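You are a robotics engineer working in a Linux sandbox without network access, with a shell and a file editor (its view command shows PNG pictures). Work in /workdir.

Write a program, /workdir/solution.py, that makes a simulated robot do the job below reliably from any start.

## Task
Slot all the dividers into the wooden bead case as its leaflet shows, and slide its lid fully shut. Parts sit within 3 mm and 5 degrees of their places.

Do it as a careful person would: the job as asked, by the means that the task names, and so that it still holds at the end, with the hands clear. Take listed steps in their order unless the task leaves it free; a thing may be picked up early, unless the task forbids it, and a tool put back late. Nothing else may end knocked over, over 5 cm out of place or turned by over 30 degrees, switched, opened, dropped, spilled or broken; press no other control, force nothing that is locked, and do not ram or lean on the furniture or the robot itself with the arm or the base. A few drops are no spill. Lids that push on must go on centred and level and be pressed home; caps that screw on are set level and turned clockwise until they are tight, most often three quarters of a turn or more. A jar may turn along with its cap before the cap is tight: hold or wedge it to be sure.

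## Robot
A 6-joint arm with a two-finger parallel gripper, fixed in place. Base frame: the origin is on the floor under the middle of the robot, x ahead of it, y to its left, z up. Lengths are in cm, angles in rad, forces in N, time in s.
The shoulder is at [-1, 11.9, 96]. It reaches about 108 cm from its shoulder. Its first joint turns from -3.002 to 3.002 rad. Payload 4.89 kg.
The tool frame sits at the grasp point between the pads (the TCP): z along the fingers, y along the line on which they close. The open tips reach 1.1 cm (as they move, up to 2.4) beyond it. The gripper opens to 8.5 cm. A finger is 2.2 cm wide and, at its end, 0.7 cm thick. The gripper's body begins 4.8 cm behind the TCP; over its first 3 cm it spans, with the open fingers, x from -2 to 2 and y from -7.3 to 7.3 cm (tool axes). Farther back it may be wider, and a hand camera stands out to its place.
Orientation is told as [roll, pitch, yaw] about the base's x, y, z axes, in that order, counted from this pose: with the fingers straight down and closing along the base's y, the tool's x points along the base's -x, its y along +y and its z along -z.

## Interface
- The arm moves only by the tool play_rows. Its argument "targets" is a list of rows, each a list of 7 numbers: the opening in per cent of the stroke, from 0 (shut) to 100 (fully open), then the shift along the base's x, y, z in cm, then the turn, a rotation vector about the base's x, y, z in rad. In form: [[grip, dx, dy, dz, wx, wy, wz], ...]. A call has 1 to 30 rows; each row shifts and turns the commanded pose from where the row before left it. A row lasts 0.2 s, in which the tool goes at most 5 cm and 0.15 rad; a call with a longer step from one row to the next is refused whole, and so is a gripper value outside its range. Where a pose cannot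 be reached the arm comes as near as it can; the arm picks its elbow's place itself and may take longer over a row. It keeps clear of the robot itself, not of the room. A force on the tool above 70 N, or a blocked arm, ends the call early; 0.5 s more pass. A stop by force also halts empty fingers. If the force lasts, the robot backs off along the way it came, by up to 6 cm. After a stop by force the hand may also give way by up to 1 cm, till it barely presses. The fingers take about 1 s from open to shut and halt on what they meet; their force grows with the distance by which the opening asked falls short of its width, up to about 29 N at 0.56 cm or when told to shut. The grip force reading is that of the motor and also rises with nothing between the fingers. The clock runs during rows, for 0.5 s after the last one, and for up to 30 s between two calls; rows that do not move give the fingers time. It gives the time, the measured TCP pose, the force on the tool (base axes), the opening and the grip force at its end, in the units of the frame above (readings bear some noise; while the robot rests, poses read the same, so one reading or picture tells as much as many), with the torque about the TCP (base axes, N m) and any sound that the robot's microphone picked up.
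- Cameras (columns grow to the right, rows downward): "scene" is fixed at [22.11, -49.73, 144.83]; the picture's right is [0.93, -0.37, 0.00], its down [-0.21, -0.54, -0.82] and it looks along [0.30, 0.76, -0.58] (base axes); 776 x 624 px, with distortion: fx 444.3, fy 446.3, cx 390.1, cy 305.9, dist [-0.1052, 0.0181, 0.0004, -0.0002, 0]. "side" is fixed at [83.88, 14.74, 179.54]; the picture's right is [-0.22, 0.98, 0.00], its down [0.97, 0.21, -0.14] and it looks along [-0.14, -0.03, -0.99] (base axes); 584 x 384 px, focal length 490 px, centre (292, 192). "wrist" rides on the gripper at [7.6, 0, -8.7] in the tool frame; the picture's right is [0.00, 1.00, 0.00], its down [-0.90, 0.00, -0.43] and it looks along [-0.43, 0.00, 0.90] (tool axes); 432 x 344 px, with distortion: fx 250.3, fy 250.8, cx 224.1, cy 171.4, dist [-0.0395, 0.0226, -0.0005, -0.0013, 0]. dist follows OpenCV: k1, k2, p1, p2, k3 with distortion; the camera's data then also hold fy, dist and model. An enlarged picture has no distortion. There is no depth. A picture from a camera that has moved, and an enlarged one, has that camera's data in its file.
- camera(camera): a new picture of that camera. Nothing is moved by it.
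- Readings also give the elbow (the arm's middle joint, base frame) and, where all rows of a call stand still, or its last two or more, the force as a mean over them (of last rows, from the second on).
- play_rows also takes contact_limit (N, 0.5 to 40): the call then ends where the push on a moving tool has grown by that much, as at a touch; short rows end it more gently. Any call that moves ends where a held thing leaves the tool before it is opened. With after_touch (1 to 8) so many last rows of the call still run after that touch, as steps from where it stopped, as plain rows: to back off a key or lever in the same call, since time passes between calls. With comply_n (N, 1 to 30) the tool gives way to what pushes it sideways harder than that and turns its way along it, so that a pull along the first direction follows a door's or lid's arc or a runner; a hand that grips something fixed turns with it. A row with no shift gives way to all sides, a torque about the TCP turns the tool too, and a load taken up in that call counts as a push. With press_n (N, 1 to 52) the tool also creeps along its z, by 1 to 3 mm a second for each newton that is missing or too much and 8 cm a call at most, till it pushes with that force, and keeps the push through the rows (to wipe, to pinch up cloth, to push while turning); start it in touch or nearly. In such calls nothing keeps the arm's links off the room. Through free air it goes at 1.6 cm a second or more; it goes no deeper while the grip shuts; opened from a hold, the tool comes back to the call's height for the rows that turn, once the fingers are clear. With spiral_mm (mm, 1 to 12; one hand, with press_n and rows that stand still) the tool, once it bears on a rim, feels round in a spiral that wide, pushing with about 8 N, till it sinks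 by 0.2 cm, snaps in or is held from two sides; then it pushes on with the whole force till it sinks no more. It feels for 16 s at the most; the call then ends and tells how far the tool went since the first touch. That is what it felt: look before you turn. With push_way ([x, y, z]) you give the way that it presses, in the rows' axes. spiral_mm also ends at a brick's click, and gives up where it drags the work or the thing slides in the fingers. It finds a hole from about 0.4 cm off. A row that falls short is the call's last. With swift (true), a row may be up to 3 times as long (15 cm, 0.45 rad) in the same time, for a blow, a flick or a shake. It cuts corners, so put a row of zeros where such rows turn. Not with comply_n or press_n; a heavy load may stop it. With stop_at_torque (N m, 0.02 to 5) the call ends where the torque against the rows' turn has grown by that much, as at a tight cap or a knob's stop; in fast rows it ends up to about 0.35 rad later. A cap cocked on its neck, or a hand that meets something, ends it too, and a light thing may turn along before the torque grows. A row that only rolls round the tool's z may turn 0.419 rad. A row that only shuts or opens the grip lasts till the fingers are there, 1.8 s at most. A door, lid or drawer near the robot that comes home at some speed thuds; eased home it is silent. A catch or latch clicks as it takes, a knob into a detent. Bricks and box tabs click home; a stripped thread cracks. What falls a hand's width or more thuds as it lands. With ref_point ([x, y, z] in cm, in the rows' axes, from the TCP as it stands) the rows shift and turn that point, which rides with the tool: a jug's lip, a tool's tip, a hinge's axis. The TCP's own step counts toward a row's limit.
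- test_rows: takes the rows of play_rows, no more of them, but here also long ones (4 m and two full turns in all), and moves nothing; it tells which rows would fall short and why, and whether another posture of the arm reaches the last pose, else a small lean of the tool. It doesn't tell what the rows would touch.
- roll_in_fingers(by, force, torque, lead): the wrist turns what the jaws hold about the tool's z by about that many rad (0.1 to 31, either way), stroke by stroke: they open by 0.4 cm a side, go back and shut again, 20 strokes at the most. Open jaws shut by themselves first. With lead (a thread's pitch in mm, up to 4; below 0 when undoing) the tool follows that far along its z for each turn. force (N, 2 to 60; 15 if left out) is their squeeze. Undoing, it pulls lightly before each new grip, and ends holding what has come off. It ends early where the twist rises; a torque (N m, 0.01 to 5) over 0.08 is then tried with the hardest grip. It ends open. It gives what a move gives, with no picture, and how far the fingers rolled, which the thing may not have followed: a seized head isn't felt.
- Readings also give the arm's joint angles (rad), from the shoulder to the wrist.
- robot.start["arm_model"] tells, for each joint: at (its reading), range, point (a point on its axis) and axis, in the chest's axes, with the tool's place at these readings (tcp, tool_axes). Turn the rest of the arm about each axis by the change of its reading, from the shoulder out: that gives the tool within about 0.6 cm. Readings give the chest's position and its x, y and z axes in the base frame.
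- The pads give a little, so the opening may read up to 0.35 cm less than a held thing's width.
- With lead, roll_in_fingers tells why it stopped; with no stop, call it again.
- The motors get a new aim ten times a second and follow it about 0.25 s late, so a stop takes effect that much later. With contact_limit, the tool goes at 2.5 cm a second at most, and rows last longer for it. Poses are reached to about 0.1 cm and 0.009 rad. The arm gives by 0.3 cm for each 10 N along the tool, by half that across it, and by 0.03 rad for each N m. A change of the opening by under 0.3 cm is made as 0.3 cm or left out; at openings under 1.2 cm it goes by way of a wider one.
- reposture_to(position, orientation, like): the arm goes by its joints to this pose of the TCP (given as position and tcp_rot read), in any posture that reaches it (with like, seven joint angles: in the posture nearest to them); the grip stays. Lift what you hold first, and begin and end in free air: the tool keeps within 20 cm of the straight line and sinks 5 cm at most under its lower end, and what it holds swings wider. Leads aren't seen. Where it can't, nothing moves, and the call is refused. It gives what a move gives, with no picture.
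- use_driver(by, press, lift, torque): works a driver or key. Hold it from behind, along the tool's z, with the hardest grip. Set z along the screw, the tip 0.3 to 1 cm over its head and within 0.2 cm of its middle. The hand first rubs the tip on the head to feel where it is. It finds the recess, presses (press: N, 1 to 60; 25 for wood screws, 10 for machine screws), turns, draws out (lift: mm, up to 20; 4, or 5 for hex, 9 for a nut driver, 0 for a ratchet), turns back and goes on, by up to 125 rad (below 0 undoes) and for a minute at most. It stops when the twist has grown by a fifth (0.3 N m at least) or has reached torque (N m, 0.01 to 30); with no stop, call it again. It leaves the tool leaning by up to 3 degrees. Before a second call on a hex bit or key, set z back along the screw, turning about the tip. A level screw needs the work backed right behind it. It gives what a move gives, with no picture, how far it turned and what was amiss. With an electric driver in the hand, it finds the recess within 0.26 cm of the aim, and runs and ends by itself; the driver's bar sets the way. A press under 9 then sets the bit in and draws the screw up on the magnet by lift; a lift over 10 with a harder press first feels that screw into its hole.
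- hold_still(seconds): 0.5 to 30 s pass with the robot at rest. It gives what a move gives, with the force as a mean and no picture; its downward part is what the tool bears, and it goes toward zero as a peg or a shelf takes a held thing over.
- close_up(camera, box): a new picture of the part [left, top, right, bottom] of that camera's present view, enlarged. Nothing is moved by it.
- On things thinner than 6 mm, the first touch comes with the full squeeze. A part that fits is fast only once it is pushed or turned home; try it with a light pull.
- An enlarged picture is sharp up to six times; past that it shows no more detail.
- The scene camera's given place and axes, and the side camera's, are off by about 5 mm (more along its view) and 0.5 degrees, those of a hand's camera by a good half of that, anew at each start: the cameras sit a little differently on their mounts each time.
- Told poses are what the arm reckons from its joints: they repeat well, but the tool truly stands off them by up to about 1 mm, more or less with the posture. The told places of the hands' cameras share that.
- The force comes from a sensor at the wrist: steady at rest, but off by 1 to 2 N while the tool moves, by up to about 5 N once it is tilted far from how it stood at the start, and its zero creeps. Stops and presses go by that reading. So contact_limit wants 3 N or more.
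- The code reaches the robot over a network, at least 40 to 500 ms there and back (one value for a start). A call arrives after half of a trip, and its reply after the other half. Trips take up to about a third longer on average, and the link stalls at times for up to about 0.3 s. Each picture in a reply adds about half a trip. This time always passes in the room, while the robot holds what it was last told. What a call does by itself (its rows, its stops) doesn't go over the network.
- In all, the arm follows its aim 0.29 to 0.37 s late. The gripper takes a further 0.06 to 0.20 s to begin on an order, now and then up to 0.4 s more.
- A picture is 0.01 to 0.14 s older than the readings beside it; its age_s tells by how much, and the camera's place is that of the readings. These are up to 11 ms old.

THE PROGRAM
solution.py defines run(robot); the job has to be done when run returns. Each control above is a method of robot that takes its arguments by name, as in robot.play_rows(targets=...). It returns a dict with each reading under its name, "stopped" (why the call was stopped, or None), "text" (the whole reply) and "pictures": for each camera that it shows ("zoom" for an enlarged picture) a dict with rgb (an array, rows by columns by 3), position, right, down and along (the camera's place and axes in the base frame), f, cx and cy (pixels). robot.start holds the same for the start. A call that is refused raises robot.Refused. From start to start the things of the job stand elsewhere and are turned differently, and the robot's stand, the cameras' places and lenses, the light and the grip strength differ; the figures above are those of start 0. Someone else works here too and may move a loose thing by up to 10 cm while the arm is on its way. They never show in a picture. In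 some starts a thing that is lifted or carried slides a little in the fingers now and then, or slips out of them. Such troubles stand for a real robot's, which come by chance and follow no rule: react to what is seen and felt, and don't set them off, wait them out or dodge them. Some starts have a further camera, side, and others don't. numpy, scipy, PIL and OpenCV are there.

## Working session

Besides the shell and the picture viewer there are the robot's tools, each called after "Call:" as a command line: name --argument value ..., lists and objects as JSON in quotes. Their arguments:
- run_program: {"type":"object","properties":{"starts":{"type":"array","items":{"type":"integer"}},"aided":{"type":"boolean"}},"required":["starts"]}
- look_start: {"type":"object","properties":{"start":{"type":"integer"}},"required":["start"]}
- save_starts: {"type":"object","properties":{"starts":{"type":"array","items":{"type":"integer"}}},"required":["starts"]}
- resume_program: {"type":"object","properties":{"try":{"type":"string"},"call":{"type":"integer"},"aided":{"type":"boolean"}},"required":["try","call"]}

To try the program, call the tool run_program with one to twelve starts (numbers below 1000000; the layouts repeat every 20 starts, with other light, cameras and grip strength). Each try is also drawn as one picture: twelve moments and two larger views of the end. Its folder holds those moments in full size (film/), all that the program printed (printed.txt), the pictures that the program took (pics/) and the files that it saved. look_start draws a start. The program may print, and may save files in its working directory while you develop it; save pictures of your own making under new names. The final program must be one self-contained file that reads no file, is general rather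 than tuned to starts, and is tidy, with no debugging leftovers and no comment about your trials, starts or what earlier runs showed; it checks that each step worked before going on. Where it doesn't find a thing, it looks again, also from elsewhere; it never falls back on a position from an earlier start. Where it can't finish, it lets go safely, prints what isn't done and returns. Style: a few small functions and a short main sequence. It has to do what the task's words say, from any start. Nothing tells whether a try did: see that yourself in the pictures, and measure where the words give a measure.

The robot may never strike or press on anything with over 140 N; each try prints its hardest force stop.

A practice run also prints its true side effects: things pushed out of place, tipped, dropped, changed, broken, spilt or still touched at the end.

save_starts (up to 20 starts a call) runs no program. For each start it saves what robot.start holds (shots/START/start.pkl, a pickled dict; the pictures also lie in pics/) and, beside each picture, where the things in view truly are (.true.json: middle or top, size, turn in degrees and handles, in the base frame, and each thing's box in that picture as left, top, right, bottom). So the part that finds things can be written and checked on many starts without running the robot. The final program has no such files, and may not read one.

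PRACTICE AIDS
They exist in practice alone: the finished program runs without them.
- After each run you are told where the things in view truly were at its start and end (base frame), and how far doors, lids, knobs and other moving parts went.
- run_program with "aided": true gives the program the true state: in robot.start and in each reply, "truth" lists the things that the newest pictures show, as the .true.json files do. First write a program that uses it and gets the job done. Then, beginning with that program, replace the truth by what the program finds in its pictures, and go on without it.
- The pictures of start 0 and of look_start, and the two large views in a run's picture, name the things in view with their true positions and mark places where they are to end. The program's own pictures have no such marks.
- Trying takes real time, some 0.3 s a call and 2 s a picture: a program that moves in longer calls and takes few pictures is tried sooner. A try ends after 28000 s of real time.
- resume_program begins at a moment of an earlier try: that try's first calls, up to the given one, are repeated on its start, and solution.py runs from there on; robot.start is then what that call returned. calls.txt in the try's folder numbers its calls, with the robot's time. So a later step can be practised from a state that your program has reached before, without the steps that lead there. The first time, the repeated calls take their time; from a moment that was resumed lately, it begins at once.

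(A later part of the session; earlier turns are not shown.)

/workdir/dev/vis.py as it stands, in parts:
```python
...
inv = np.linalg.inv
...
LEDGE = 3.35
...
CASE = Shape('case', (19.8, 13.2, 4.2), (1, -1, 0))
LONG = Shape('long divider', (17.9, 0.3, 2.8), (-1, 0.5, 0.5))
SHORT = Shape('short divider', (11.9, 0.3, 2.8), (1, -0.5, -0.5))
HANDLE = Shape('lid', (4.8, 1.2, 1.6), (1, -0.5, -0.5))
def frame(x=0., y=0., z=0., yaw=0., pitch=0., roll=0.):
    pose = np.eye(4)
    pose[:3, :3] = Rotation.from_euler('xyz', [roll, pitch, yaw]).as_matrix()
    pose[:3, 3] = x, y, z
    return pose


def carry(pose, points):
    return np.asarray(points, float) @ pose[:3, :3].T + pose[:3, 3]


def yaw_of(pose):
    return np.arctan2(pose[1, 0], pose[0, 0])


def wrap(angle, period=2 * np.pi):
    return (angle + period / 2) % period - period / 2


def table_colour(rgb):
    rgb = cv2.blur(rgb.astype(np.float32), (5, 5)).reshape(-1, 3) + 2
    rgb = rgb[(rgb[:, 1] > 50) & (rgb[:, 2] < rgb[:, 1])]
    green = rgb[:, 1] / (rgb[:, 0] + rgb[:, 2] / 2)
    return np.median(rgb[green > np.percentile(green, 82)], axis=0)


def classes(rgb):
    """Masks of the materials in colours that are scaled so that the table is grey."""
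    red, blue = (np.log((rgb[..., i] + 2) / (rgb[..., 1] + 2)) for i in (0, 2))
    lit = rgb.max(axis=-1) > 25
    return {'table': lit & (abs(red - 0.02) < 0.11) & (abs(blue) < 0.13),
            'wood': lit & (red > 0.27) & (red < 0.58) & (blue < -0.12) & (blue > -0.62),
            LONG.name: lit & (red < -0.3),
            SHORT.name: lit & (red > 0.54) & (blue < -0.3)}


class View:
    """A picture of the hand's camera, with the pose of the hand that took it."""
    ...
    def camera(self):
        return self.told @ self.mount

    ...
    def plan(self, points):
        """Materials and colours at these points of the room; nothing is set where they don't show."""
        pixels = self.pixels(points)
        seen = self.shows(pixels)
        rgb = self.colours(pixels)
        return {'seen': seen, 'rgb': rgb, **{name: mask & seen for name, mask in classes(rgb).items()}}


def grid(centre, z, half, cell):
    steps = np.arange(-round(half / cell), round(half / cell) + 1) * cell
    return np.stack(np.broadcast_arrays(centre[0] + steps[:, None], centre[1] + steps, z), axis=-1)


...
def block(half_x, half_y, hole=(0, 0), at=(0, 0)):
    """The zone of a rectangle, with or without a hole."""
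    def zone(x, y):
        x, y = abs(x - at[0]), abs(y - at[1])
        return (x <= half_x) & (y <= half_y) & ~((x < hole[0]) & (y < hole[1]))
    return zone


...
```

```bash
cd /workdir; python3 - <<'EOF'
s=open('dev/vis.py').read()
s=s.replace("""            'wood': lit""","""            'white': lit & (red > 0.13) & (red < 0.34) & (blue > 0.03),
            'wood': lit""")
s=s.replace("return {'seen': seen, 'rgb': rgb, **{name: mask & seen for name, mask in classes(rgb).items()}}",
"return {'seen': seen, **{name: mask * seen for name, mask in classes(rgb).items()}}")
s=s.replace("""            LONG.name: lit & (red < -0.3),
            SHORT.name: lit & (red > 0.54) & (blue < -0.3)}""","""            'haze': np.clip(blue, -0.02, 0.08) * 12 * (abs(red) < 0.13),
            LONG.name: (red < -0.3) * np.clip(rgb @ LONG.tint / 60, 0, 1),
            SHORT.name: ((red > 0.54) & (blue < -0.3)) * np.clip(rgb @ SHORT.tint / 100, 0, 1)}""")
open('dev/vis.py','w').write(s)
EOF
cat > dev/act.py <<'EOF'


TIP = 2.38            # shut fingertips below the TCP
FLOOR = 0.4           # top of the case's floor
RACK_FLOOR = 0.6
SHEET = 0.3
SLOTS = [(LONG, frame(0, y, FLOOR)) for y in (1.9, -1.9)] + \
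        [(SHORT, frame(x, 0, FLOOR, np.pi / 2)) for x in (-5.8, 5.8, -2.9, 2.9, 0)]
HANDLE_ON_LID = frame(0, -4.0, SHEET)
LID_SHUT = frame(0, -0.3, LEDGE)
GRIP = {LONG: frame(1.45, 0, -3.0), SHORT: frame(0.4, 0, -3.0), HANDLE: frame(0, 0, -TIP - 0.3)}
AJAR = 15


class Trouble(Exception):
    """A step didn't work out."""


def angles(pose):
    return Rotation.from_matrix(pose[:3, :3]).as_euler('xyz')[::-1]


def raised(pose, height):
    return frame(z=height) @ pose


def facing_away(pose):
    """The same place, turned by half a turn if that brings the hand's camera to the robot's side."""
    return pose if pose[0, 0] >= 0 else pose @ frame(yaw=np.pi)


class Arm:
    """The robot. A pose of the hand has z up and x away from the camera when the fingers point down."""

    def __init__(self, robot):
        self.robot, self.reading = robot, robot.start
        self.aim = self.hand
        self.opening = AJAR
        self.mount, self.white = np.eye(4), None

    @property
    def hand(self):
        return frame(*self.reading['position'], *self.reading['tcp_rot'][::-1])

    def rows(self, goal, step):
        start, end = (np.r_[pose[:3, 3], angles(pose)] for pose in (self.aim, goal))
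        azimuth = [np.arctan2(at[1] - 12, at[0] - 6) for at in (start, end)]
        start[3], end[3] = (a + wrap(at[3] - a) for a, at in zip(azimuth, (start, end)))
        count = int(max(np.linalg.norm((end - start)[:3]) / step, np.linalg.norm((end - start)[3:]) / min(0.13, step / 10))) + 1
        poses = [frame(*at) for at in np.linspace(start, end, count + 1)]
        self.aim = goal
        return [[self.opening, *(b[:3, 3] - a[:3, 3]).tolist(), *Rotation.from_matrix(b[:3, :3] @ a[:3, :3].T).as_rotvec().tolist()]
                for a, b in zip(poses, poses[1:])]

    def move(self, *goals, step=3.5, **options):
        """Go through the goals in straight lines; tells whether nothing stopped the arm."""
        rows = [row for goal in goals for row in self.rows(goal, step)]
        for first in range(0, len(rows), 30):
            self.reading = self.robot.play_rows(targets=rows[first:first + 30], **options)
            if self.reading['stopped']:
                self.aim = self.hand
                return False
        return True

    def go(self, *goals, **options):
        if not self.move(*goals, **options):
            raise Trouble(self.reading['stopped'])

    def settle(self, goal, **options):
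        """Go to the goal and take out what the arm misses it by."""
        self.go(goal, **options)
        for _ in range(4):
            shift = goal[:3, 3] - self.hand[:3, 3]
            turn = wrap(angles(goal) - angles(self.hand))
            shift[:2] *= np.hypot(*shift[:2]) > 0.06
            shift[2] *= abs(shift[2]) > 0.07
            turn *= abs(turn) > 0.0055
            if not (shift.any() or turn.any()):
                return
            self.go(frame(*(self.aim[:3, 3] + 0.6 * shift), *(angles(self.aim) + 0.6 * turn)))

    def fingers(self, opening):
        self.opening = opening
        self.reading = self.robot.play_rows(targets=[[opening, 0, 0, 0, 0, 0, 0]])
        return self.reading['finger_gap']

    def picture(self):
        return self.robot.camera(camera='wrist')['pictures']['wrist']

    def look(self):
        return View(self.picture(), self.hand, self.white, self.mount)


class Bench:
    """What is known of the table and of the things on it."""

    def __init__(self, arm):
        self.arm = arm
        self.z = self.case = self.rack = None
        self.back = np.inf
        self.low = []

    def above(self, at, height, yaw=0.):
        return frame(at[0], at[1], self.z + height, yaw)

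    def travel(self, goal, height=9.5):
        """Go up, across in front of the leaflet, where there is room to turn, and down to the goal."""
        here = self.arm.aim
        top = max(here[2, 3], goal[2, 3], self.z + height)
        start, end = (raised(pose, top - pose[2, 3]) for pose in (here, goal))
        far = np.linalg.norm(start[:2, 3] - end[:2, 3]) > 12 or abs(wrap(yaw_of(start) - yaw_of(end))) > 0.4
        lane = min(start[0, 3], end[0, 3], self.back - 13)
        turns = [frame(x=lane - pose[0, 3]) @ pose for pose in (start, end)] if far else []
        self.arm.go(start, *turns, end, goal)

    def survey(self):
        """Look over the table from three places, and map it."""
        arm, shots = self.arm, []
        arm.go(raised(arm.aim, max(0, 100 - arm.aim[2, 3])))
        for y in sorted((-20, 5, 30), reverse=bool(arm.aim[1, 3] > 5)):
            arm.go(frame(48, y, 113, pitch=-0.3))
            shots.append((arm.picture(), arm.hand))
        if arm.white is None:
            arm.white = table_colour(np.vstack([picture['rgb'] for picture, _ in shots]))
        self.views = [View(*shot, arm.white, arm.mount) for shot in shots]
        if self.z is None:
            self.z = min(np.arange(60, 90, 0.5), key=self.mismatch) - 1.5
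        points, table = self.chart(0)
        inside = np.cumsum(opened(table['table'] > 0.5, 5), axis=0) > 0
        self.front = ~inside
        self.wall = inside & (closed(opened(inside & (table['white'] > 0.5), 3), 25))
        self.back = np.percentile(points[self.wall][:, 0], 0.5) if self.wall.any() else np.inf

    def mismatch(self, z):
        plans = [view.plan(grid((75, 0), z, 50, 1)) for view in self.views]
        pairs = [(a['table'], b['table'], a['seen'] & b['seen']) for a, b in zip(plans, plans[1:] + plans[:1])]
        return sum(np.sum((a ^ b) & both) for a, b, both in pairs) / (1 + sum(np.sum((a | b) & both) for a, b, both in pairs))

    def chart(self, height):
        points = grid((75, 0), self.z + height, 55, 0.5)
        plans = [view.plan(points) for view in self.views]
        count = np.maximum(sum(plan['seen'] * 1. for plan in plans), 1)
        return points, {name: sum(plan[name] * 1. for plan in plans) / count for name in plans[0]}


def opened(mask, size):
    return cv2.morphologyEx(mask.astype(np.uint8), cv2.MORPH_OPEN, np.ones((size, size))) > 0


def closed(mask, size):
    return cv2.morphologyEx(mask.astype(np.uint8), cv2.MORPH_CLOSE, np.ones((size, size))) > 0


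def within(points, pose, half_x, half_y):
    local = carry(inv(pose), points)
    return block(half_x, half_y)(local[..., 0], local[..., 1])


LEVEL = (2, 2, 0, 0.1, 0, 0)
HALF_TURN = np.radians(np.arange(0, 180, 4))


def is_case(found):
    return found.share > 0.55 and min(found.counts[:2]) >= 12


def case_candidates(points, plan):
    filling = np.maximum(plan['wood'], np.maximum(plan[LONG.name], plan[SHORT.name]))
    layers = [(plan['wood'] - plan['table'], block(9.6, 6.3, (7.6, 4.3))), (filling - plan['table'], block(8, 5)),
              (plan['table'], block(13, 9.7, (11.4, 8.1)))]
    return [raised(pose, -2) for score, pose in search(points, layers, HALF_TURN, 17)[:3] if score > 1.5]


def calibrate(bench):
    """Find the case, feel the height of its floor, and learn from it how the camera sits on the hand."""
    arm = bench.arm
    bench.survey()
    for pose in case_candidates(*bench.chart(2)):
        bench.travel(bench.above(pose[:2, 3], 25))
        found = fit([arm.look()], CASE, pose, (2, 2, 2, 0.1, 0, 0), (3, 2, 1, 0.4))
        if found.share > 0.4:
            break
    else:
        raise Trouble('the case is not in sight')
    centre = found.pose[:3, 3]
    arm.opening = 0
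    arm.go(frame(*centre[:2], centre[2] + 8))
    if arm.move(frame(*centre[:2], centre[2] + 1.5), step=0.15, contact_limit=3):
        raise Trouble("the case's floor wasn't felt")
    bench.z = arm.hand[2, 3] - TIP - FLOOR
    arm.opening = AJAR
    views = []
    for height, yaw, ahead in ((12, 0, -2), (17, 1.2, 1), (25, 0, 0), (17, -1.2, 1)):
        arm.go(*[bench.above(centre, 8)][:not views], bench.above(centre, height, yaw) @ frame(ahead))
        views.append(arm.look())
    start = bench.above(centre, 0, yaw_of(found.pose))
    best = min((fit(views, CASE, start @ frame(yaw=flip), LEVEL, (1.5, 1, 0.6, 0.3, 0.2), (0.4,) * 3 + (0.008,) * 3)
                for flip in (0, np.pi)), key=lambda found: found.error)
    if best.share < 0.8 or abs(bench.z - centre[2]) > 1.5:
        raise Trouble('the views of the case disagree')
    bench.case, arm.mount = best.pose, best.mount


def track_case(bench, view):
    """Renew the case's pose from a view; tells whether it was near where it had been."""
    found = fit([view], CASE, bench.case, LEVEL, (1, 0.5, 0.2))
    if is_case(found):
        bench.case = found.pose
    return is_case(found)


def find_case(bench):
    """Look for the case about where it was, from higher up each time."""
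    for height, ahead in ((22, 0), (34, -3), (34, -10)):
        bench.travel(bench.above(bench.case[:2, 3] + (ahead, 0), height))
        view = bench.arm.look()
        if track_case(bench, view):
            return
        points = grid(bench.case[:2, 3], bench.z + 2, 30, 0.5)
        for pose in case_candidates(points, view.plan(points)):
            pose = pose @ frame(yaw=np.pi * (pose[:3, 0] @ bench.case[:3, 0] < 0))
            found = fit([view], CASE, pose, LEVEL, (2, 1, 0.5, 0.2))
            if is_case(found):
                bench.case = found.pose
                return
    raise Trouble('the case is not in sight')


def find_rack(bench):
    bench.survey()
    points, plan = bench.chart(2)
    colour = (plan[LONG.name] + plan[SHORT.name]) * ~within(points, bench.case, 12, 9) * ~bench.wall
    score, pose = search(points, [(colour, block(7, 7))], [0], 7)[0]
    bench.rack = pose[:2, 3]


def find_divider(bench, shape):
    """The pose of a divider that stands outside the case, seen from right above it."""
    arm, length = bench.arm, shape.size[0] / 2
    bench.travel(bench.above(bench.rack, 27))
    points = grid(bench.rack, bench.z + RACK_FLOOR + 2.8, 20, 0.15)
    colour = arm.look().plan(points)[shape.name] * ~within(points, bench.case, 10.4, 7.1)
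    layers = [(colour, block(length, 0.16)), (-0.5 * colour, block(length + 1, 1.5, (length + 0.2, 1.1)))]
    score, pose = search(points, layers, np.radians(np.arange(0, 180, 2)), length + 2)[0]
    if score < 0.3:
        return None
    pose = facing_away(raised(pose, -2.8))
    bench.travel(raised(pose @ inv(GRIP[shape]), 4.2))
    found = fit([arm.look()], shape, pose, LEVEL, (1, 0.6, 0.3, 0.15))
    return found.pose if found.share > 0.5 and found.counts[0] > 15 else None


def take_divider(bench, shape):
    arm = bench.arm
    pose = find_divider(bench, shape)
    if pose is None:
        find_rack(bench)
        raise Trouble(f'no {shape.name} in sight')
    grip = pose @ inv(GRIP[shape])
    arm.settle(raised(grip, 3))
    arm.go(frame(*arm.aim[:2, 3], grip[2, 3], *angles(arm.aim)), step=0.5, contact_limit=4)
    if not 0.15 < arm.fingers(0) < 0.5:
        raise Trouble(f'the fingers missed the {shape.name}')
    held = frame(*(inv(arm.hand) @ pose)[:3, 3] * (1, 0, 1))
    bench.low.append(pose)
    arm.go(raised(arm.aim, 2), step=0.5)
    return held


def in_hand(view, shape, held):
    found = fit([view], shape, view.hand @ held, (0.5, 0.1, 0, 0.01, 0, 0), (0.6, 0.3, 0.15))
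    return inv(view.hand) @ found.pose


def line_up(bench, shape, held, place):
    """Bring the held thing to a pose in the case's frame, by what the camera shows of both."""
    arm = bench.arm
    for _ in range(4):
        view = arm.look()
        before = bench.case @ place @ inv(held)
        if not track_case(bench, view):
            raise Trouble('the case has moved')
        held = in_hand(view, shape, held)
        goal = bench.case @ place @ inv(held)
        arm.settle(goal, step=1)
        if np.linalg.norm(goal[:3, 3] - view.hand[:3, 3]) < 0.5:
            return held
    raise Trouble(f"the {shape.name} doesn't come to rest over its place")


def slot_in(bench, shape, slot, held):
    arm = bench.arm
    find_case(bench)
    slot = inv(bench.case) @ facing_away(bench.case @ slot)
    over = raised(slot, 4.2 - FLOOR + 0.35)
    if shape is LONG:
        corner = frame(-shape.size[0] / 2)
        tilted = corner @ frame(pitch=-0.05) @ inv(corner)
        entry = over @ frame(0.2) @ tilted
    else:
        entry = over
    bench.travel(raised(bench.case @ entry @ inv(held), 1))
    held = line_up(bench, shape, held, entry)
    if shape is LONG:
        inside = raised(over, -0.8)
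        path = [inside @ frame(0.2) @ tilted, inside @ frame(-0.13) @ tilted, inside @ frame(-0.13)]
        bias = arm.aim @ inv(arm.hand)
        arm.go(*[bench.case @ pose @ inv(held) for pose in path], step=0.2, contact_limit=5)
        held = line_up(bench, shape, held, inside)
    goal = bench.case @ slot @ inv(held)
    arm.move(raised(arm.aim, goal[2, 3] - arm.hand[2, 3] - 0.4), step=0.2, contact_limit=6)
    short = arm.hand[2, 3] - goal[2, 3]
    held = in_hand(arm.look(), shape, held)
    if short > 0.25:
        raise Trouble(f'the {shape.name} stopped {short:.1f} cm above the floor')
    arm.fingers(AJAR)
    arm.go(raised(arm.aim, 4.5), step=1)


def lid_candidates(points, plan):
    at = (0, 4.0)
    layers = [(plan['wood'], block(2.3, 0.6)), (plan['table'], block(5, 3.6, (3.6, 2.2))),
              (plan['haze'], block(8.8, 5.7, at=at)), (-plan['haze'], block(12, 8.9, (10, 6.9), at))]
    return [(score, pose) for score, pose in search(points, layers, np.radians(np.arange(0, 360, 5)), 18)[:3] if score > 1.3]


def find_lid(bench):
    arm = bench.arm
    for score, rough in lid_candidates(*bench.chart(1)):
        bench.travel(bench.above(rough[:2, 3], 24))
        view = arm.look()
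        points = grid(rough[:2, 3], bench.z + 1.2, 24, 0.3)
        for score, pose in lid_candidates(points, view.plan(points))[:1]:
            found = fit([view], HANDLE, raised(pose, SHEET - 1.2), LEVEL, (0.8, 0.5, 0.2))
            if found.share > 0.5:
                return found.pose
    raise Trouble('the lid is not in sight')


def shut_lid(bench):
    arm = bench.arm
    bench.survey()
    handle = find_lid(bench)
    shut = LID_SHUT @ HANDLE_ON_LID

    def strain(flip):
        poses = [pose @ flip for pose in (handle, bench.case @ shut, bench.case @ frame(y=-12) @ shut)]
        return max(abs(wrap(yaw_of(pose) - np.arctan2(pose[1, 3] - 12, pose[0, 3] - 6))) for pose in poses)

    flip = min((np.eye(4), frame(yaw=np.pi)), key=strain)
    arm.opening = 30
    bench.travel(raised(handle @ flip @ inv(GRIP[HANDLE]), 5) @ frame(-2))
    found = fit([arm.look()], HANDLE, handle, LEVEL, (0.6, 0.3, 0.15))
    if found.share < 0.5:
        raise Trouble('the lid has moved')
    grip = found.pose @ flip @ inv(GRIP[HANDLE])
    arm.settle(raised(grip, 2))
    arm.go(frame(*arm.aim[:2, 3], grip[2, 3], *angles(arm.aim)), step=0.3, contact_limit=4)
    if not 0.8 < arm.fingers(0) < 1.4:
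        raise Trouble("the fingers missed the lid's handle")
    held = frame(*(inv(arm.hand) @ found.pose)[:3, 3] * (1, 0, 1)) @ flip
    arm.go(raised(arm.aim, 2), step=0.5)

    def lid_at(depth, height, nose):
        """The handle's pose with the lid's leading edge that far past the case's front and over the ledge."""
        return frame(0, depth - 6.6, LEDGE + height, roll=-nose) @ frame(y=-6.3) @ HANDLE_ON_LID

    def hand_at(*where):
        return bench.case @ lid_at(*where) @ inv(held)

    bench.travel(raised(bench.case @ shut @ frame(y=-2) @ inv(held), 9))
    if not track_case(bench, arm.look()):
        raise Trouble('the case has moved')
    arm.go(hand_at(0.5, 5, 0.03), hand_at(0.5, 1.2, 0.03))
    arm.look()
    arm.settle(hand_at(0.5, 0.4, 0.03))
    arm.go(hand_at(0.5, -0.1, 0.03), step=0.2, contact_limit=5)
    arm.go(hand_at(2.0, -0.05, 0.03), step=0.2, contact_limit=5)
    arm.go(hand_at(3.0, 0.03, 0), step=0.2, contact_limit=5)
    arm.look()
    arm.go(hand_at(7.5, 0.03, 0), step=0.5, contact_limit=5)
    gap = arm.fingers(21)
    arm.move(hand_at(12.6 + (gap - 1.2) / 2 + 0.3, 0.1, 0), step=0.4, contact_limit=8)
    arm.go(arm.aim @ flip @ frame(y=-0.2) @ flip)
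    arm.go(raised(arm.aim, 4), step=1)
    find_case(bench)


def run(robot):
    bench = Bench(Arm(robot))
    calibrate(bench)
    find_rack(bench)
    for shape, slot in SLOTS:
        slot_in(bench, shape, slot, take_divider(bench, shape))
    shut_lid(bench)
EOF
cat > dev/log.py <<'EOF'


# ---- development instrumentation ----
import functools, traceback, pickle
_T = {}
def _truth_pose(t):
    return t['centre'], t['yaw'], t['tilt']
class _Spy:
    def __init__(s, r): s.r = r; s.start = r.start; s.Refused = r.Refused; s.n = 0; s.last = r.start
    def __getattr__(s, name):
        def call(**kw):
            s.n += 1
            r = getattr(s.r, name)(**kw)
            if 'position' in r:
                s.last = r
                extra = [l for l in r['text'].split('\n') if not l.startswith(('t:', 'position', 'tcp_rot', 'ft_', 'wrist_t', 'finger_', 'grasp_', 'joint', 'elbow', 'chest', 'mean force', 'stopped in row'))]
                print(f"  {s.n} t{r['t']} n{len(kw.get('targets', []))}", r['position'], r['tcp_rot'], 'F', r['ft_force'], 'T', r['wrist_torque'], 'gap', r['finger_gap'], (r['stopped'] or '')[:70], *extra)
            else:
                msg = ''
                for t in r.get('truth', []):
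                    k = t['name']
                    if k in ('long divider', 'short divider', 'sliding lid'):
                        h = frame(*s.last['position'], *s.last['tcp_rot'][::-1]); loc = carry(inv(h), t['centre'])
                        if np.linalg.norm(loc) < 7 and s.last['finger_gap'] < 1.3 and (abs(loc[1]) < 0.7 or 'lid' in k): msg += f" HELD {k} {loc.round(2).tolist()} yaw {t['yaw']} tilt {t['tilt']}"
                    if k == 'wooden bead case': msg += f" CASE {t['centre'][:2]} {t['yaw']} {t['tilt']}"
                print(f'  {s.n} {name}', msg)
            return r
        return call
def _p(T): return f'{T[:3,3].round(2).tolist()} {np.degrees(angles(T)).round(1).tolist()}'
_fit = fit
def fit(views, shape, pose, slack, *a, **k):
    f = _fit(views, shape, pose, slack, *a, **k)
    d = inv(pose) @ f.pose
    print(f'    fit {shape.name} {_p(f.pose)} d {_p(d)} share {f.share:.2f} n {f.counts.astype(int).tolist()} err {f.error:.3f}' + (f' mount {_p(f.mount)}' if len(views) > 2 else ''))
    return f
_search = search
def search(*a, **k):
    r = _search(*a, **k); print('    search', [(round(float(s), 2), p[:2, 3].round(1).tolist(), round(np.degrees(yaw_of(p)))) for s, p in r[:3]]); return r
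def _trace(name):
    f = globals()[name]
    def g(*a, **k):
        print('>', name, *[x.name for x in a if hasattr(x, 'tint')])
        try: r = f(*a, **k)
        except Trouble as e: print('! TROUBLE in', name, e); raise
        if isinstance(r, np.ndarray) and r.shape == (4, 4): print('<', name, _p(r))
        return r
    globals()[name] = g
for _n in ('calibrate find_case find_rack find_divider take_divider slot_in in_hand find_lid shut_lid take_lid slide_lid make_room shift_case is_seated stand_up').split():
    if _n in globals(): _trace(_n)
_run = run
def run(robot):
    try: _run(_Spy(robot))
    except Trouble as e: print('ENDED', e)
    print(('.' * 79 + '\n') * 0)
EOF
cat > dev/build.sh <<'EOF'
#!/bin/bash
cd /workdir; if [ "$1" = clean ]; then cat dev/vis.py dev/act.py > solution.py; else cat dev/vis.py dev/act.py dev/log.py $1 > solution.py; fi; python3 -m py_compile solution.py
EOF
chmod +x dev/build.sh; dev/build.sh
```

```text
(no output)
```

Call:
run_program --starts '[37]' --aided true

```text
start 37: the program ran to its end; ended at 150 s after 86 calls; force stops 0; side effects: bc long2 is still touched; picture: runs/008_start37/film.png
truly, at the start (base frame, cm): wooden bead case middle [60.9, 1.3, 76.1], turned -69.0 degrees; long divider middle [54.1, 31.3, 76.0], turned -61.0 degrees; long divider middle [62.0, 35.7, 76.0], turned -61.0 degrees; short divider middle [48.9, 28.4, 76.0], turned -61.0 degrees; short divider middle [51.5, 29.9, 76.0], turned -61.0 degrees; short divider middle [56.7, 32.8, 76.0], turned -61.0 degrees; short divider middle [59.3, 34.3, 76.0], turned -61.0 degrees; short divider middle [64.6, 37.2, 76.0], turned -61.0 degrees; sliding lid middle [54.7, -25.2, 74.9], turned 73.0 degrees; sample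 stand middle [72.1, -30.5, 82.3], turned -70.0 degrees; pink melon bead middle [55.1, -41.0, 75.8], turned -90.0 degrees; gold spacer bead middle [60.3, -41.0, 75.4], turned -90.0 degrees; purple round bead middle [65.5, -41.0, 75.7], turned -90.0 degrees; pin board middle [62.9, -41.0, 74.7], turned -90.0 degrees; yellow round bead middle [70.7, -41.0, 75.7], turned -90.0 degrees; case leaflet middle [83.2, 17.4, 88.9], turned -92.0 degrees
truly, at the end (base frame, cm): wooden bead case middle [60.9, 1.4, 76.1], turned -69.0 degrees; long divider middle [62.7, 2.0, 75.8], turned -69.0 degrees; long divider middle [59.2, 0.5, 77.7], turned -69.0 degrees; short divider middle [48.9, 28.4, 76.0], turned -61.0 degrees; short divider middle [51.5, 29.9, 76.0], turned -61.0 degrees; short divider middle [56.7, 32.8, 76.0], turned -61.0 degrees; short divider middle [59.3, 34.3, 76.0], turned -61.0 degrees; short divider middle [64.6, 37.2, 76.0], turned -61.0 degrees; sliding lid middle [54.7, -25.2, 74.9], turned 73.0 degrees; case leaflet middle [83.2, 17.4, 88.9], turned -92.0 degrees; divider rack middle [56.7, 32.8, 74.8], turned -61.0 degrees; sample stand middle [72.1, -30.5, 82.3], turned -70.0 degrees; gold spacer bead middle [60.3, -41.0, 75.4], turned -90.0 degrees; pink melon bead middle [55.1, -41.0, 75.8], turned -90.0 degrees; pin board middle [62.9, -41.0, 74.7], turned -90.0 degrees; purple round bead middle [65.5, -41.0, 75.7], turned -90.0 degrees
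-0.051, -1.208] F [0.1, 0.1, 1.6] T [-0.13, -0.06, 0.01] gap 0.28 
  74 t137.5 n1 [58.65, 1.78, 81.92] [0.002, -0.049, -1.208] F [0.1, 0.4, 1.3] T [-0.14, -0.05, 0.02] gap 0.28 
  75 camera  CASE [60.9, 1.4] -69.0 0 HELD long divider [1.33, 0.02, -3.19] yaw -69.0 tilt 5
    fit case [60.92, 1.3, 74.01] [-69.3, 0.0, 0.0] d [0.02, -0.02, 0.0] [-0.0, 0.0, 0.0] share 1.00 n [66, 50, 0] err 0.032
> in_hand long divider
    fit long divider [59.18, 0.41, 79.0] [-69.3, -2.8, 0.1] d [0.03, -0.03, 0.0] [0.1, 0.0, 0.0] share 0.97 n [25, 6, 0] err 0.392
< in_hand [1.33, 0.01, -2.99] [-0.1, 0.0, 0.0]
  76 t138.9 n1 [58.64, 1.77, 81.92] [0.002, -0.049, -1.208] F [0.3, -0.1, 0.0] T [0.01, 0.03, 0.0] gap 0.28 
  77 t139.9 n1 [58.65, 1.77, 81.92] [0.002, -0.049, -1.208] F [0.0, 0.1, -0.3] T [0.0, 0.01, 0.01] gap 0.28 
  78 t141.0 n1 [58.65, 1.77, 81.92] [0.002, -0.049, -1.208] F [0.1, 0.0, -0.5] T [-0.01, 0.0, 0.01] gap 0.28 
  79 t142.1 n1 [58.71, 1.88, 81.93] [0.002, -0.049, -1.208] F [-0.1, -0.7, 0.0] T [0.1, -0.02, 0.0] gap 0.28 
  80 t144.9 n10 [58.62, 1.98, 80.78] [0.003, -0.005, -1.211] F [0.5, 0.3, 1.1] T [-0.08, -0.07, 0.08] gap 0.28 
  81 camera  CASE [60.9, 1.4] -69.0 0 HELD long divider [1.45, -0.05, -2.99] yaw -69.0 tilt 11
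    fit case [60.94, 1.31, 74.01] [-69.2, 0.0, 0.0] d [-0.0, 0.02, 0.0] [0.0, 0.0, 0.0] share 0.99 n [64, 49, 0] err 0.027
> in_hand long divider
    fit long divider [59.12, 0.71, 77.8] [-69.5, -0.3, 0.2] d [0.02, 0.01, 0.0] [-0.0, 0.0, 0.0] share 0.85 n [18, 6, 22] err 0.339
< in_hand [1.35, 0.01, -2.99] [-0.1, 0.0, 0.0]
  82 t146.4 n1 [58.61, 1.85, 80.79] [0.003, -0.003, -1.215] F [0.2, 0.5, 0.2] T [-0.04, 0.05, -0.02] gap 0.28 
  83 t147.4 n1 [58.71, 1.77, 80.78] [0.004, -0.004, -1.207] F [0.0, -0.1, -0.1] T [-0.01, 0.02, -0.02] gap 0.28 
  84 t148.5 n1 [58.67, 1.92, 80.79] [0.004, -0.004, -1.206] F [0.1, -0.4, -0.4] T [0.05, 0.03, 0.01] gap 0.28 
  85 t149.9 n19 [58.69, 1.93, 80.58] [0.004, -0.007, -1.206] F [0.6, 0.0, 0.7] T [-0.11, 0.03, 0.0] gap 0.28 stopped in row 3: the force on the tool changed by as much as was aske
  86 camera  CASE [60.9, 1.4] -69.0 0 HELD long divider [1.5, -0.05, -2.89] yaw -69.0 tilt 12
> in_hand long divider
    fit long divider [59.2, 0.71, 77.6] [-69.2, -0.4, 0.2] d [-0.05, 0.01, 0.0] [-0.0, 0.0, 0.0] share 0.75 n [18, 6, 0] err 0.554
< in_hand [1.3, 0.03, -2.99] [-0.1, 0.0, -0.0]
! TROUBLE in slot_in the long divider stopped 3.2 cm above the floor
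ENDED the long divider stopped 3.2 cm above the floor
```

```bash
cd /workdir; ls; ls dev runs; cat dev/vis.py
```

```text
__pycache__
dev
pics
runs
shots
solution.py
start0
dev:
act.py
base.py
build.sh
col.py
log.py
meas.py
meas2.py
mont.py
t1.py
t2.py
t3.py
vis.py
x6.npy

runs:
002_start6
003_start6
004_start6
005_start1
006_start2
007_start20
007_start21
007_start23
007_start24
007_start25
007_start27
007_start28
007_start29
007_start32
007_start33
007_start37
007_start39
008_start37
from collections import namedtuple

import cv2
import numpy as np
from scipy.ndimage import gaussian_filter1d, map_coordinates
from scipy.spatial.transform import Rotation

inv = np.linalg.inv

# Sizes in cm. A thing's frame lies in the middle of its underside, x along its length.
LEDGE = 3.35
Shape = namedtuple('Shape', 'name size tint')
CASE = Shape('case', (19.8, 13.2, 4.2), (1, -1, 0))
LONG = Shape('long divider', (17.9, 0.3, 2.8), (-1, 0.5, 0.5))
SHORT = Shape('short divider', (11.9, 0.3, 2.8), (1, -0.5, -0.5))
HANDLE = Shape('lid', (4.8, 1.2, 1.6), (1, -0.5, -0.5))


def frame(x=0., y=0., z=0., yaw=0., pitch=0., roll=0.):
    pose = np.eye(4)
    pose[:3, :3] = Rotation.from_euler('xyz', [roll, pitch, yaw]).as_matrix()
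    pose[:3, 3] = x, y, z
    return pose


def carry(pose, points):
    return np.asarray(points, float) @ pose[:3, :3].T + pose[:3, 3]


def yaw_of(pose):
    return np.arctan2(pose[1, 0], pose[0, 0])


def wrap(angle, period=2 * np.pi):
    return (angle + period / 2) % period - period / 2


def table_colour(rgb):
    rgb = cv2.blur(rgb.astype(np.float32), (5, 5)).reshape(-1, 3) + 2
    rgb = rgb[(rgb[:, 1] > 50) & (rgb[:, 2] < rgb[:, 1])]
    green = rgb[:, 1] / (rgb[:, 0] + rgb[:, 2] / 2)
    return np.median(rgb[green > np.percentile(green, 82)], axis=0)


def classes(rgb):
    """Masks of the materials in colours that are scaled so that the table is grey."""
    red, blue = (np.log((rgb[..., i] + 2) / (rgb[..., 1] + 2)) for i in (0, 2))
    lit = rgb.max(axis=-1) > 25
    return {'table': lit & (abs(red - 0.02) < 0.11) & (abs(blue) < 0.13),
            'white': lit & (red > 0.13) & (red < 0.34) & (blue > 0.03),
            'wood': lit & (red > 0.27) & (red < 0.58) & (blue < -0.12) & (blue > -0.62),
            'haze': np.clip(blue, -0.02, 0.08) * 12 * (abs(red) < 0.13),
            LONG.name: (red < -0.3) * np.clip(rgb @ LONG.tint / 60, 0, 1),
            SHORT.name: ((red > 0.54) & (blue < -0.3)) * np.clip(rgb @ SHORT.tint / 100, 0, 1)}


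class View:
    """A picture of the hand's camera, with the pose of the hand that took it."""

    def __init__(self, picture, hand, white, mount):
        self.rgb = picture['rgb'] * (100 / white)
        self.hand, self.mount = hand, mount
        self.told = np.eye(4)
        self.told[:3] = np.transpose([picture[k] for k in ('right', 'down', 'along', 'position')])
        self.focal = np.array([picture['f'], picture.get('fy', picture['f'])])
        self.centre = np.array([picture['cx'], picture['cy']])
        self.dist = np.zeros(5) if picture.get('dist') is None else picture['dist']

    @property
    def camera(self):
        return self.told @ self.mount

    def pixels(self, points, camera=None):
        local = carry(inv(self.camera if camera is None else camera), points)
        x, y = (local[..., i] / np.maximum(local[..., 2], 0.1) for i in (0, 1))
        k1, k2, p1, p2, k3 = self.dist
        r = np.minimum(x * x + y * y, 2)
        gain = 1 + r * (k1 + r * (k2 + r * k3))
        bent = (x * gain + 2 * p1 * x * y + p2 * (r + 2 * x * x), y * gain + 2 * p2 * x * y + p1 * (r + 2 * y * y))
        return np.stack(bent, axis=-1) * self.focal + self.centre

    def shows(self, pixels):
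        """Which pixels lie in the picture and clear of the nearly shut fingers."""
        x, y = np.moveaxis((pixels - self.centre) / self.focal, -1, 0)
        fingers = (y > 0.05) & (abs(x + 0.03) < np.maximum(0.25, 1.75 * (y - 0.15)))
        return ((pixels >= 1) & (pixels <= np.array(self.rgb.shape[1::-1]) - 2)).all(axis=-1) & ~fingers

    def colours(self, pixels):
        where = [pixels[..., 1] - 0.5, pixels[..., 0] - 0.5]
        return np.stack([map_coordinates(self.rgb[..., i], where, order=1, mode='nearest') for i in range(3)], axis=-1)

    def plan(self, points):
        """Materials and colours at these points of the room; nothing is set where they don't show."""
        pixels = self.pixels(points)
        seen = self.shows(pixels)
        rgb = self.colours(pixels)
        return {'seen': seen, **{name: mask * seen for name, mask in classes(rgb).items()}}


def grid(centre, z, half, cell):
    steps = np.arange(-round(half / cell), round(half / cell) + 1) * cell
    return np.stack(np.broadcast_arrays(centre[0] + steps[:, None], centre[1] + steps, z), axis=-1)


def search(points, layers, yaws, reach):
    """Best level poses for a pattern, as (score, pose). A layer is a map and the zone (of x, y) it is averaged on."""
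    cell = points[1, 0, 0] - points[0, 0, 0]
    around = grid((0, 0), 0, reach, cell)
    best, turn = np.full(points.shape[:2], -np.inf), np.zeros(points.shape[:2])
    for yaw in yaws:
        local = carry(frame(yaw=-yaw), around)
        score = 0
        for image, zone in layers:
            kernel = zone(local[..., 0], local[..., 1]).astype(np.float32)
            score = score + cv2.filter2D(image.astype(np.float32), -1, kernel / kernel.sum(), borderType=cv2.BORDER_CONSTANT)
        turn[score > best] = yaw
        best = np.maximum(best, score)
    peaks = np.argwhere(best >= cv2.dilate(best, np.ones((9, 9))))
    peaks = sorted(map(tuple, peaks), key=lambda at: -best[at])[:12]
    return [(best[at], frame(*points[at], turn[at])) for at in peaks]


def block(half_x, half_y, hole=(0, 0), at=(0, 0)):
    """The zone of a rectangle, with or without a hole."""
    def zone(x, y):
        x, y = abs(x - at[0]), abs(y - at[1])
        return (x <= half_x) & (y <= half_y) & ~((x < hole[0]) & (y < hole[1]))
    return zone


def outline(shape, eye):
    """Points on the outline of a box as seen from eye, with directions along and out of it."""
    size = np.array(shape.size)
    ends = np.array([[-0.5, -0.5, 0], [0.5, 0.5, 1]]) * size
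    facing = [eye < ends[0], eye > ends[1]]
    found = []
    for along, a, b in ((0, 1, 2), (1, 2, 0), (2, 0, 1)):
        count = int(np.clip(size[along] / 0.25, 6, 50))
        for i, j in ((0, 0), (0, 1), (1, 0), (1, 1)):
            if facing[i][a] != facing[j][b]:
                edge = np.zeros((3, count, 3))
                margin = min(0.3, size[along] / 3)
                edge[0, :, along] = np.linspace(ends[0, along] + margin, ends[1, along] - margin, count)
                edge[0, :, a], edge[0, :, b] = ends[i, a], ends[j, b]
                edge[1, :, along], edge[2, :, a], edge[2, :, b] = 1, 2 * i - 1, 2 * j - 1
                found.append(edge)
    points, along, out = np.concatenate(found, axis=1)
    if shape is CASE:
        low = points[:, 1] < -5.6
        points[low, 2] = np.minimum(points[low, 2], LEDGE)
    return points, along, out


def find_edges(view, shape, pose, mount, reach):
    """For each point of the outline: the pixel where the thing's colour ends, and whether there is one."""
    camera = view.told @ mount
    points, along, out = outline(shape, carry(inv(pose), camera[:3, 3]))
    at, ahead, beside = (view.pixels(carry(pose, points + 0.05 * d), camera) for d in (0, along, out))
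    normal = (ahead - at)[:, ::-1] * (1, -1)
    normal *= (np.sign(np.sum(normal * (beside - at), axis=1)) / (np.linalg.norm(normal, axis=1) + 1e-9))[:, None]
    span = max(3., reach * view.focal[0] / np.linalg.norm(camera[:3, 3] - pose[:3, 3]))
    steps = np.arange(-span - 3, span + 3.1, 0.5)
    track = at[:, None] + steps[:, None] * normal[:, None]
    rgb = view.colours(track)
    fall = -gaussian_filter1d(rgb @ shape.tint, 1.6, axis=1, order=1) * view.shows(track)
    if shape is CASE:
        fall *= np.roll(classes(rgb)['table'], -6, axis=1)
    rows, peak = np.arange(len(at)), 6 + np.argmax((fall * (1 - 0.3 * abs(steps) / span))[:, 6:-6], axis=1)
    before, top, after = (fall[rows, peak + k] for k in (-1, 0, 1))
    shift = steps[peak] + 0.25 * np.clip((before - after) / np.minimum(before - 2 * top + after, -1e-6), -1, 1)
    shown = view.shows(at - 3 * normal) & view.shows(at + 3 * normal)
    return points[shown], along[shown], normal[shown], (at + shift[:, None] * normal)[shown], (top > 1.5)[shown]


Fit = namedtuple('Fit', 'pose mount share counts error')


def fit(views, shape, pose, slack, reaches, mount_slack=(0,) * 6):
    """Lay the thing's outline on its edges in the views. slack tells how far each of x, y, z, yaw, pitch and roll
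    may be off; mount_slack tells the same for the camera on its mount."""
    slack = np.r_[slack, mount_slack]
    free = slack > 0

    def unpack(values):
        full = np.zeros(12)
        full[free] = values * slack[free]
        return pose @ frame(*full[:6]), views[0].mount @ frame(*full[6:])

    def misses(values):
        placed, mount = unpack(values)
        return np.concatenate([np.sum((view.pixels(carry(placed, points), view.told @ mount) - edge) * normal, axis=1)
                               + 99 * ~sharp for view, (points, _, normal, edge, sharp) in zip(views, edges)])

    values = np.zeros(free.sum())
    for reach in reaches:
        edges = [find_edges(view, shape, *unpack(values), reach) for view in views]
        sharp = np.concatenate([e[4] for e in edges])
        miss = misses(values)
        slope = np.stack([(misses(values + 0.01 * step) - miss) / 0.01 for step in np.eye(len(values))], axis=1)
        change = np.zeros(len(values))
        for scale in np.geomspace(30 * reach, 0.3 + 2 * reach, 8):
            weighted = slope.T * sharp / (1 + ((miss + slope @ change) / scale) ** 2)
            change = -np.linalg.solve(weighted @ slope + np.eye(len(values)), weighted @ miss + values)
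        values = values + change
    off = abs(misses(values))
    good = off < 1
    counts = np.concatenate([e[1] for e in edges])[good].sum(axis=0)
    return Fit(*unpack(values), good.sum() / max(len(good), 1), counts, np.mean(np.minimum(np.r_[off, 1], 1) ** 2))
```

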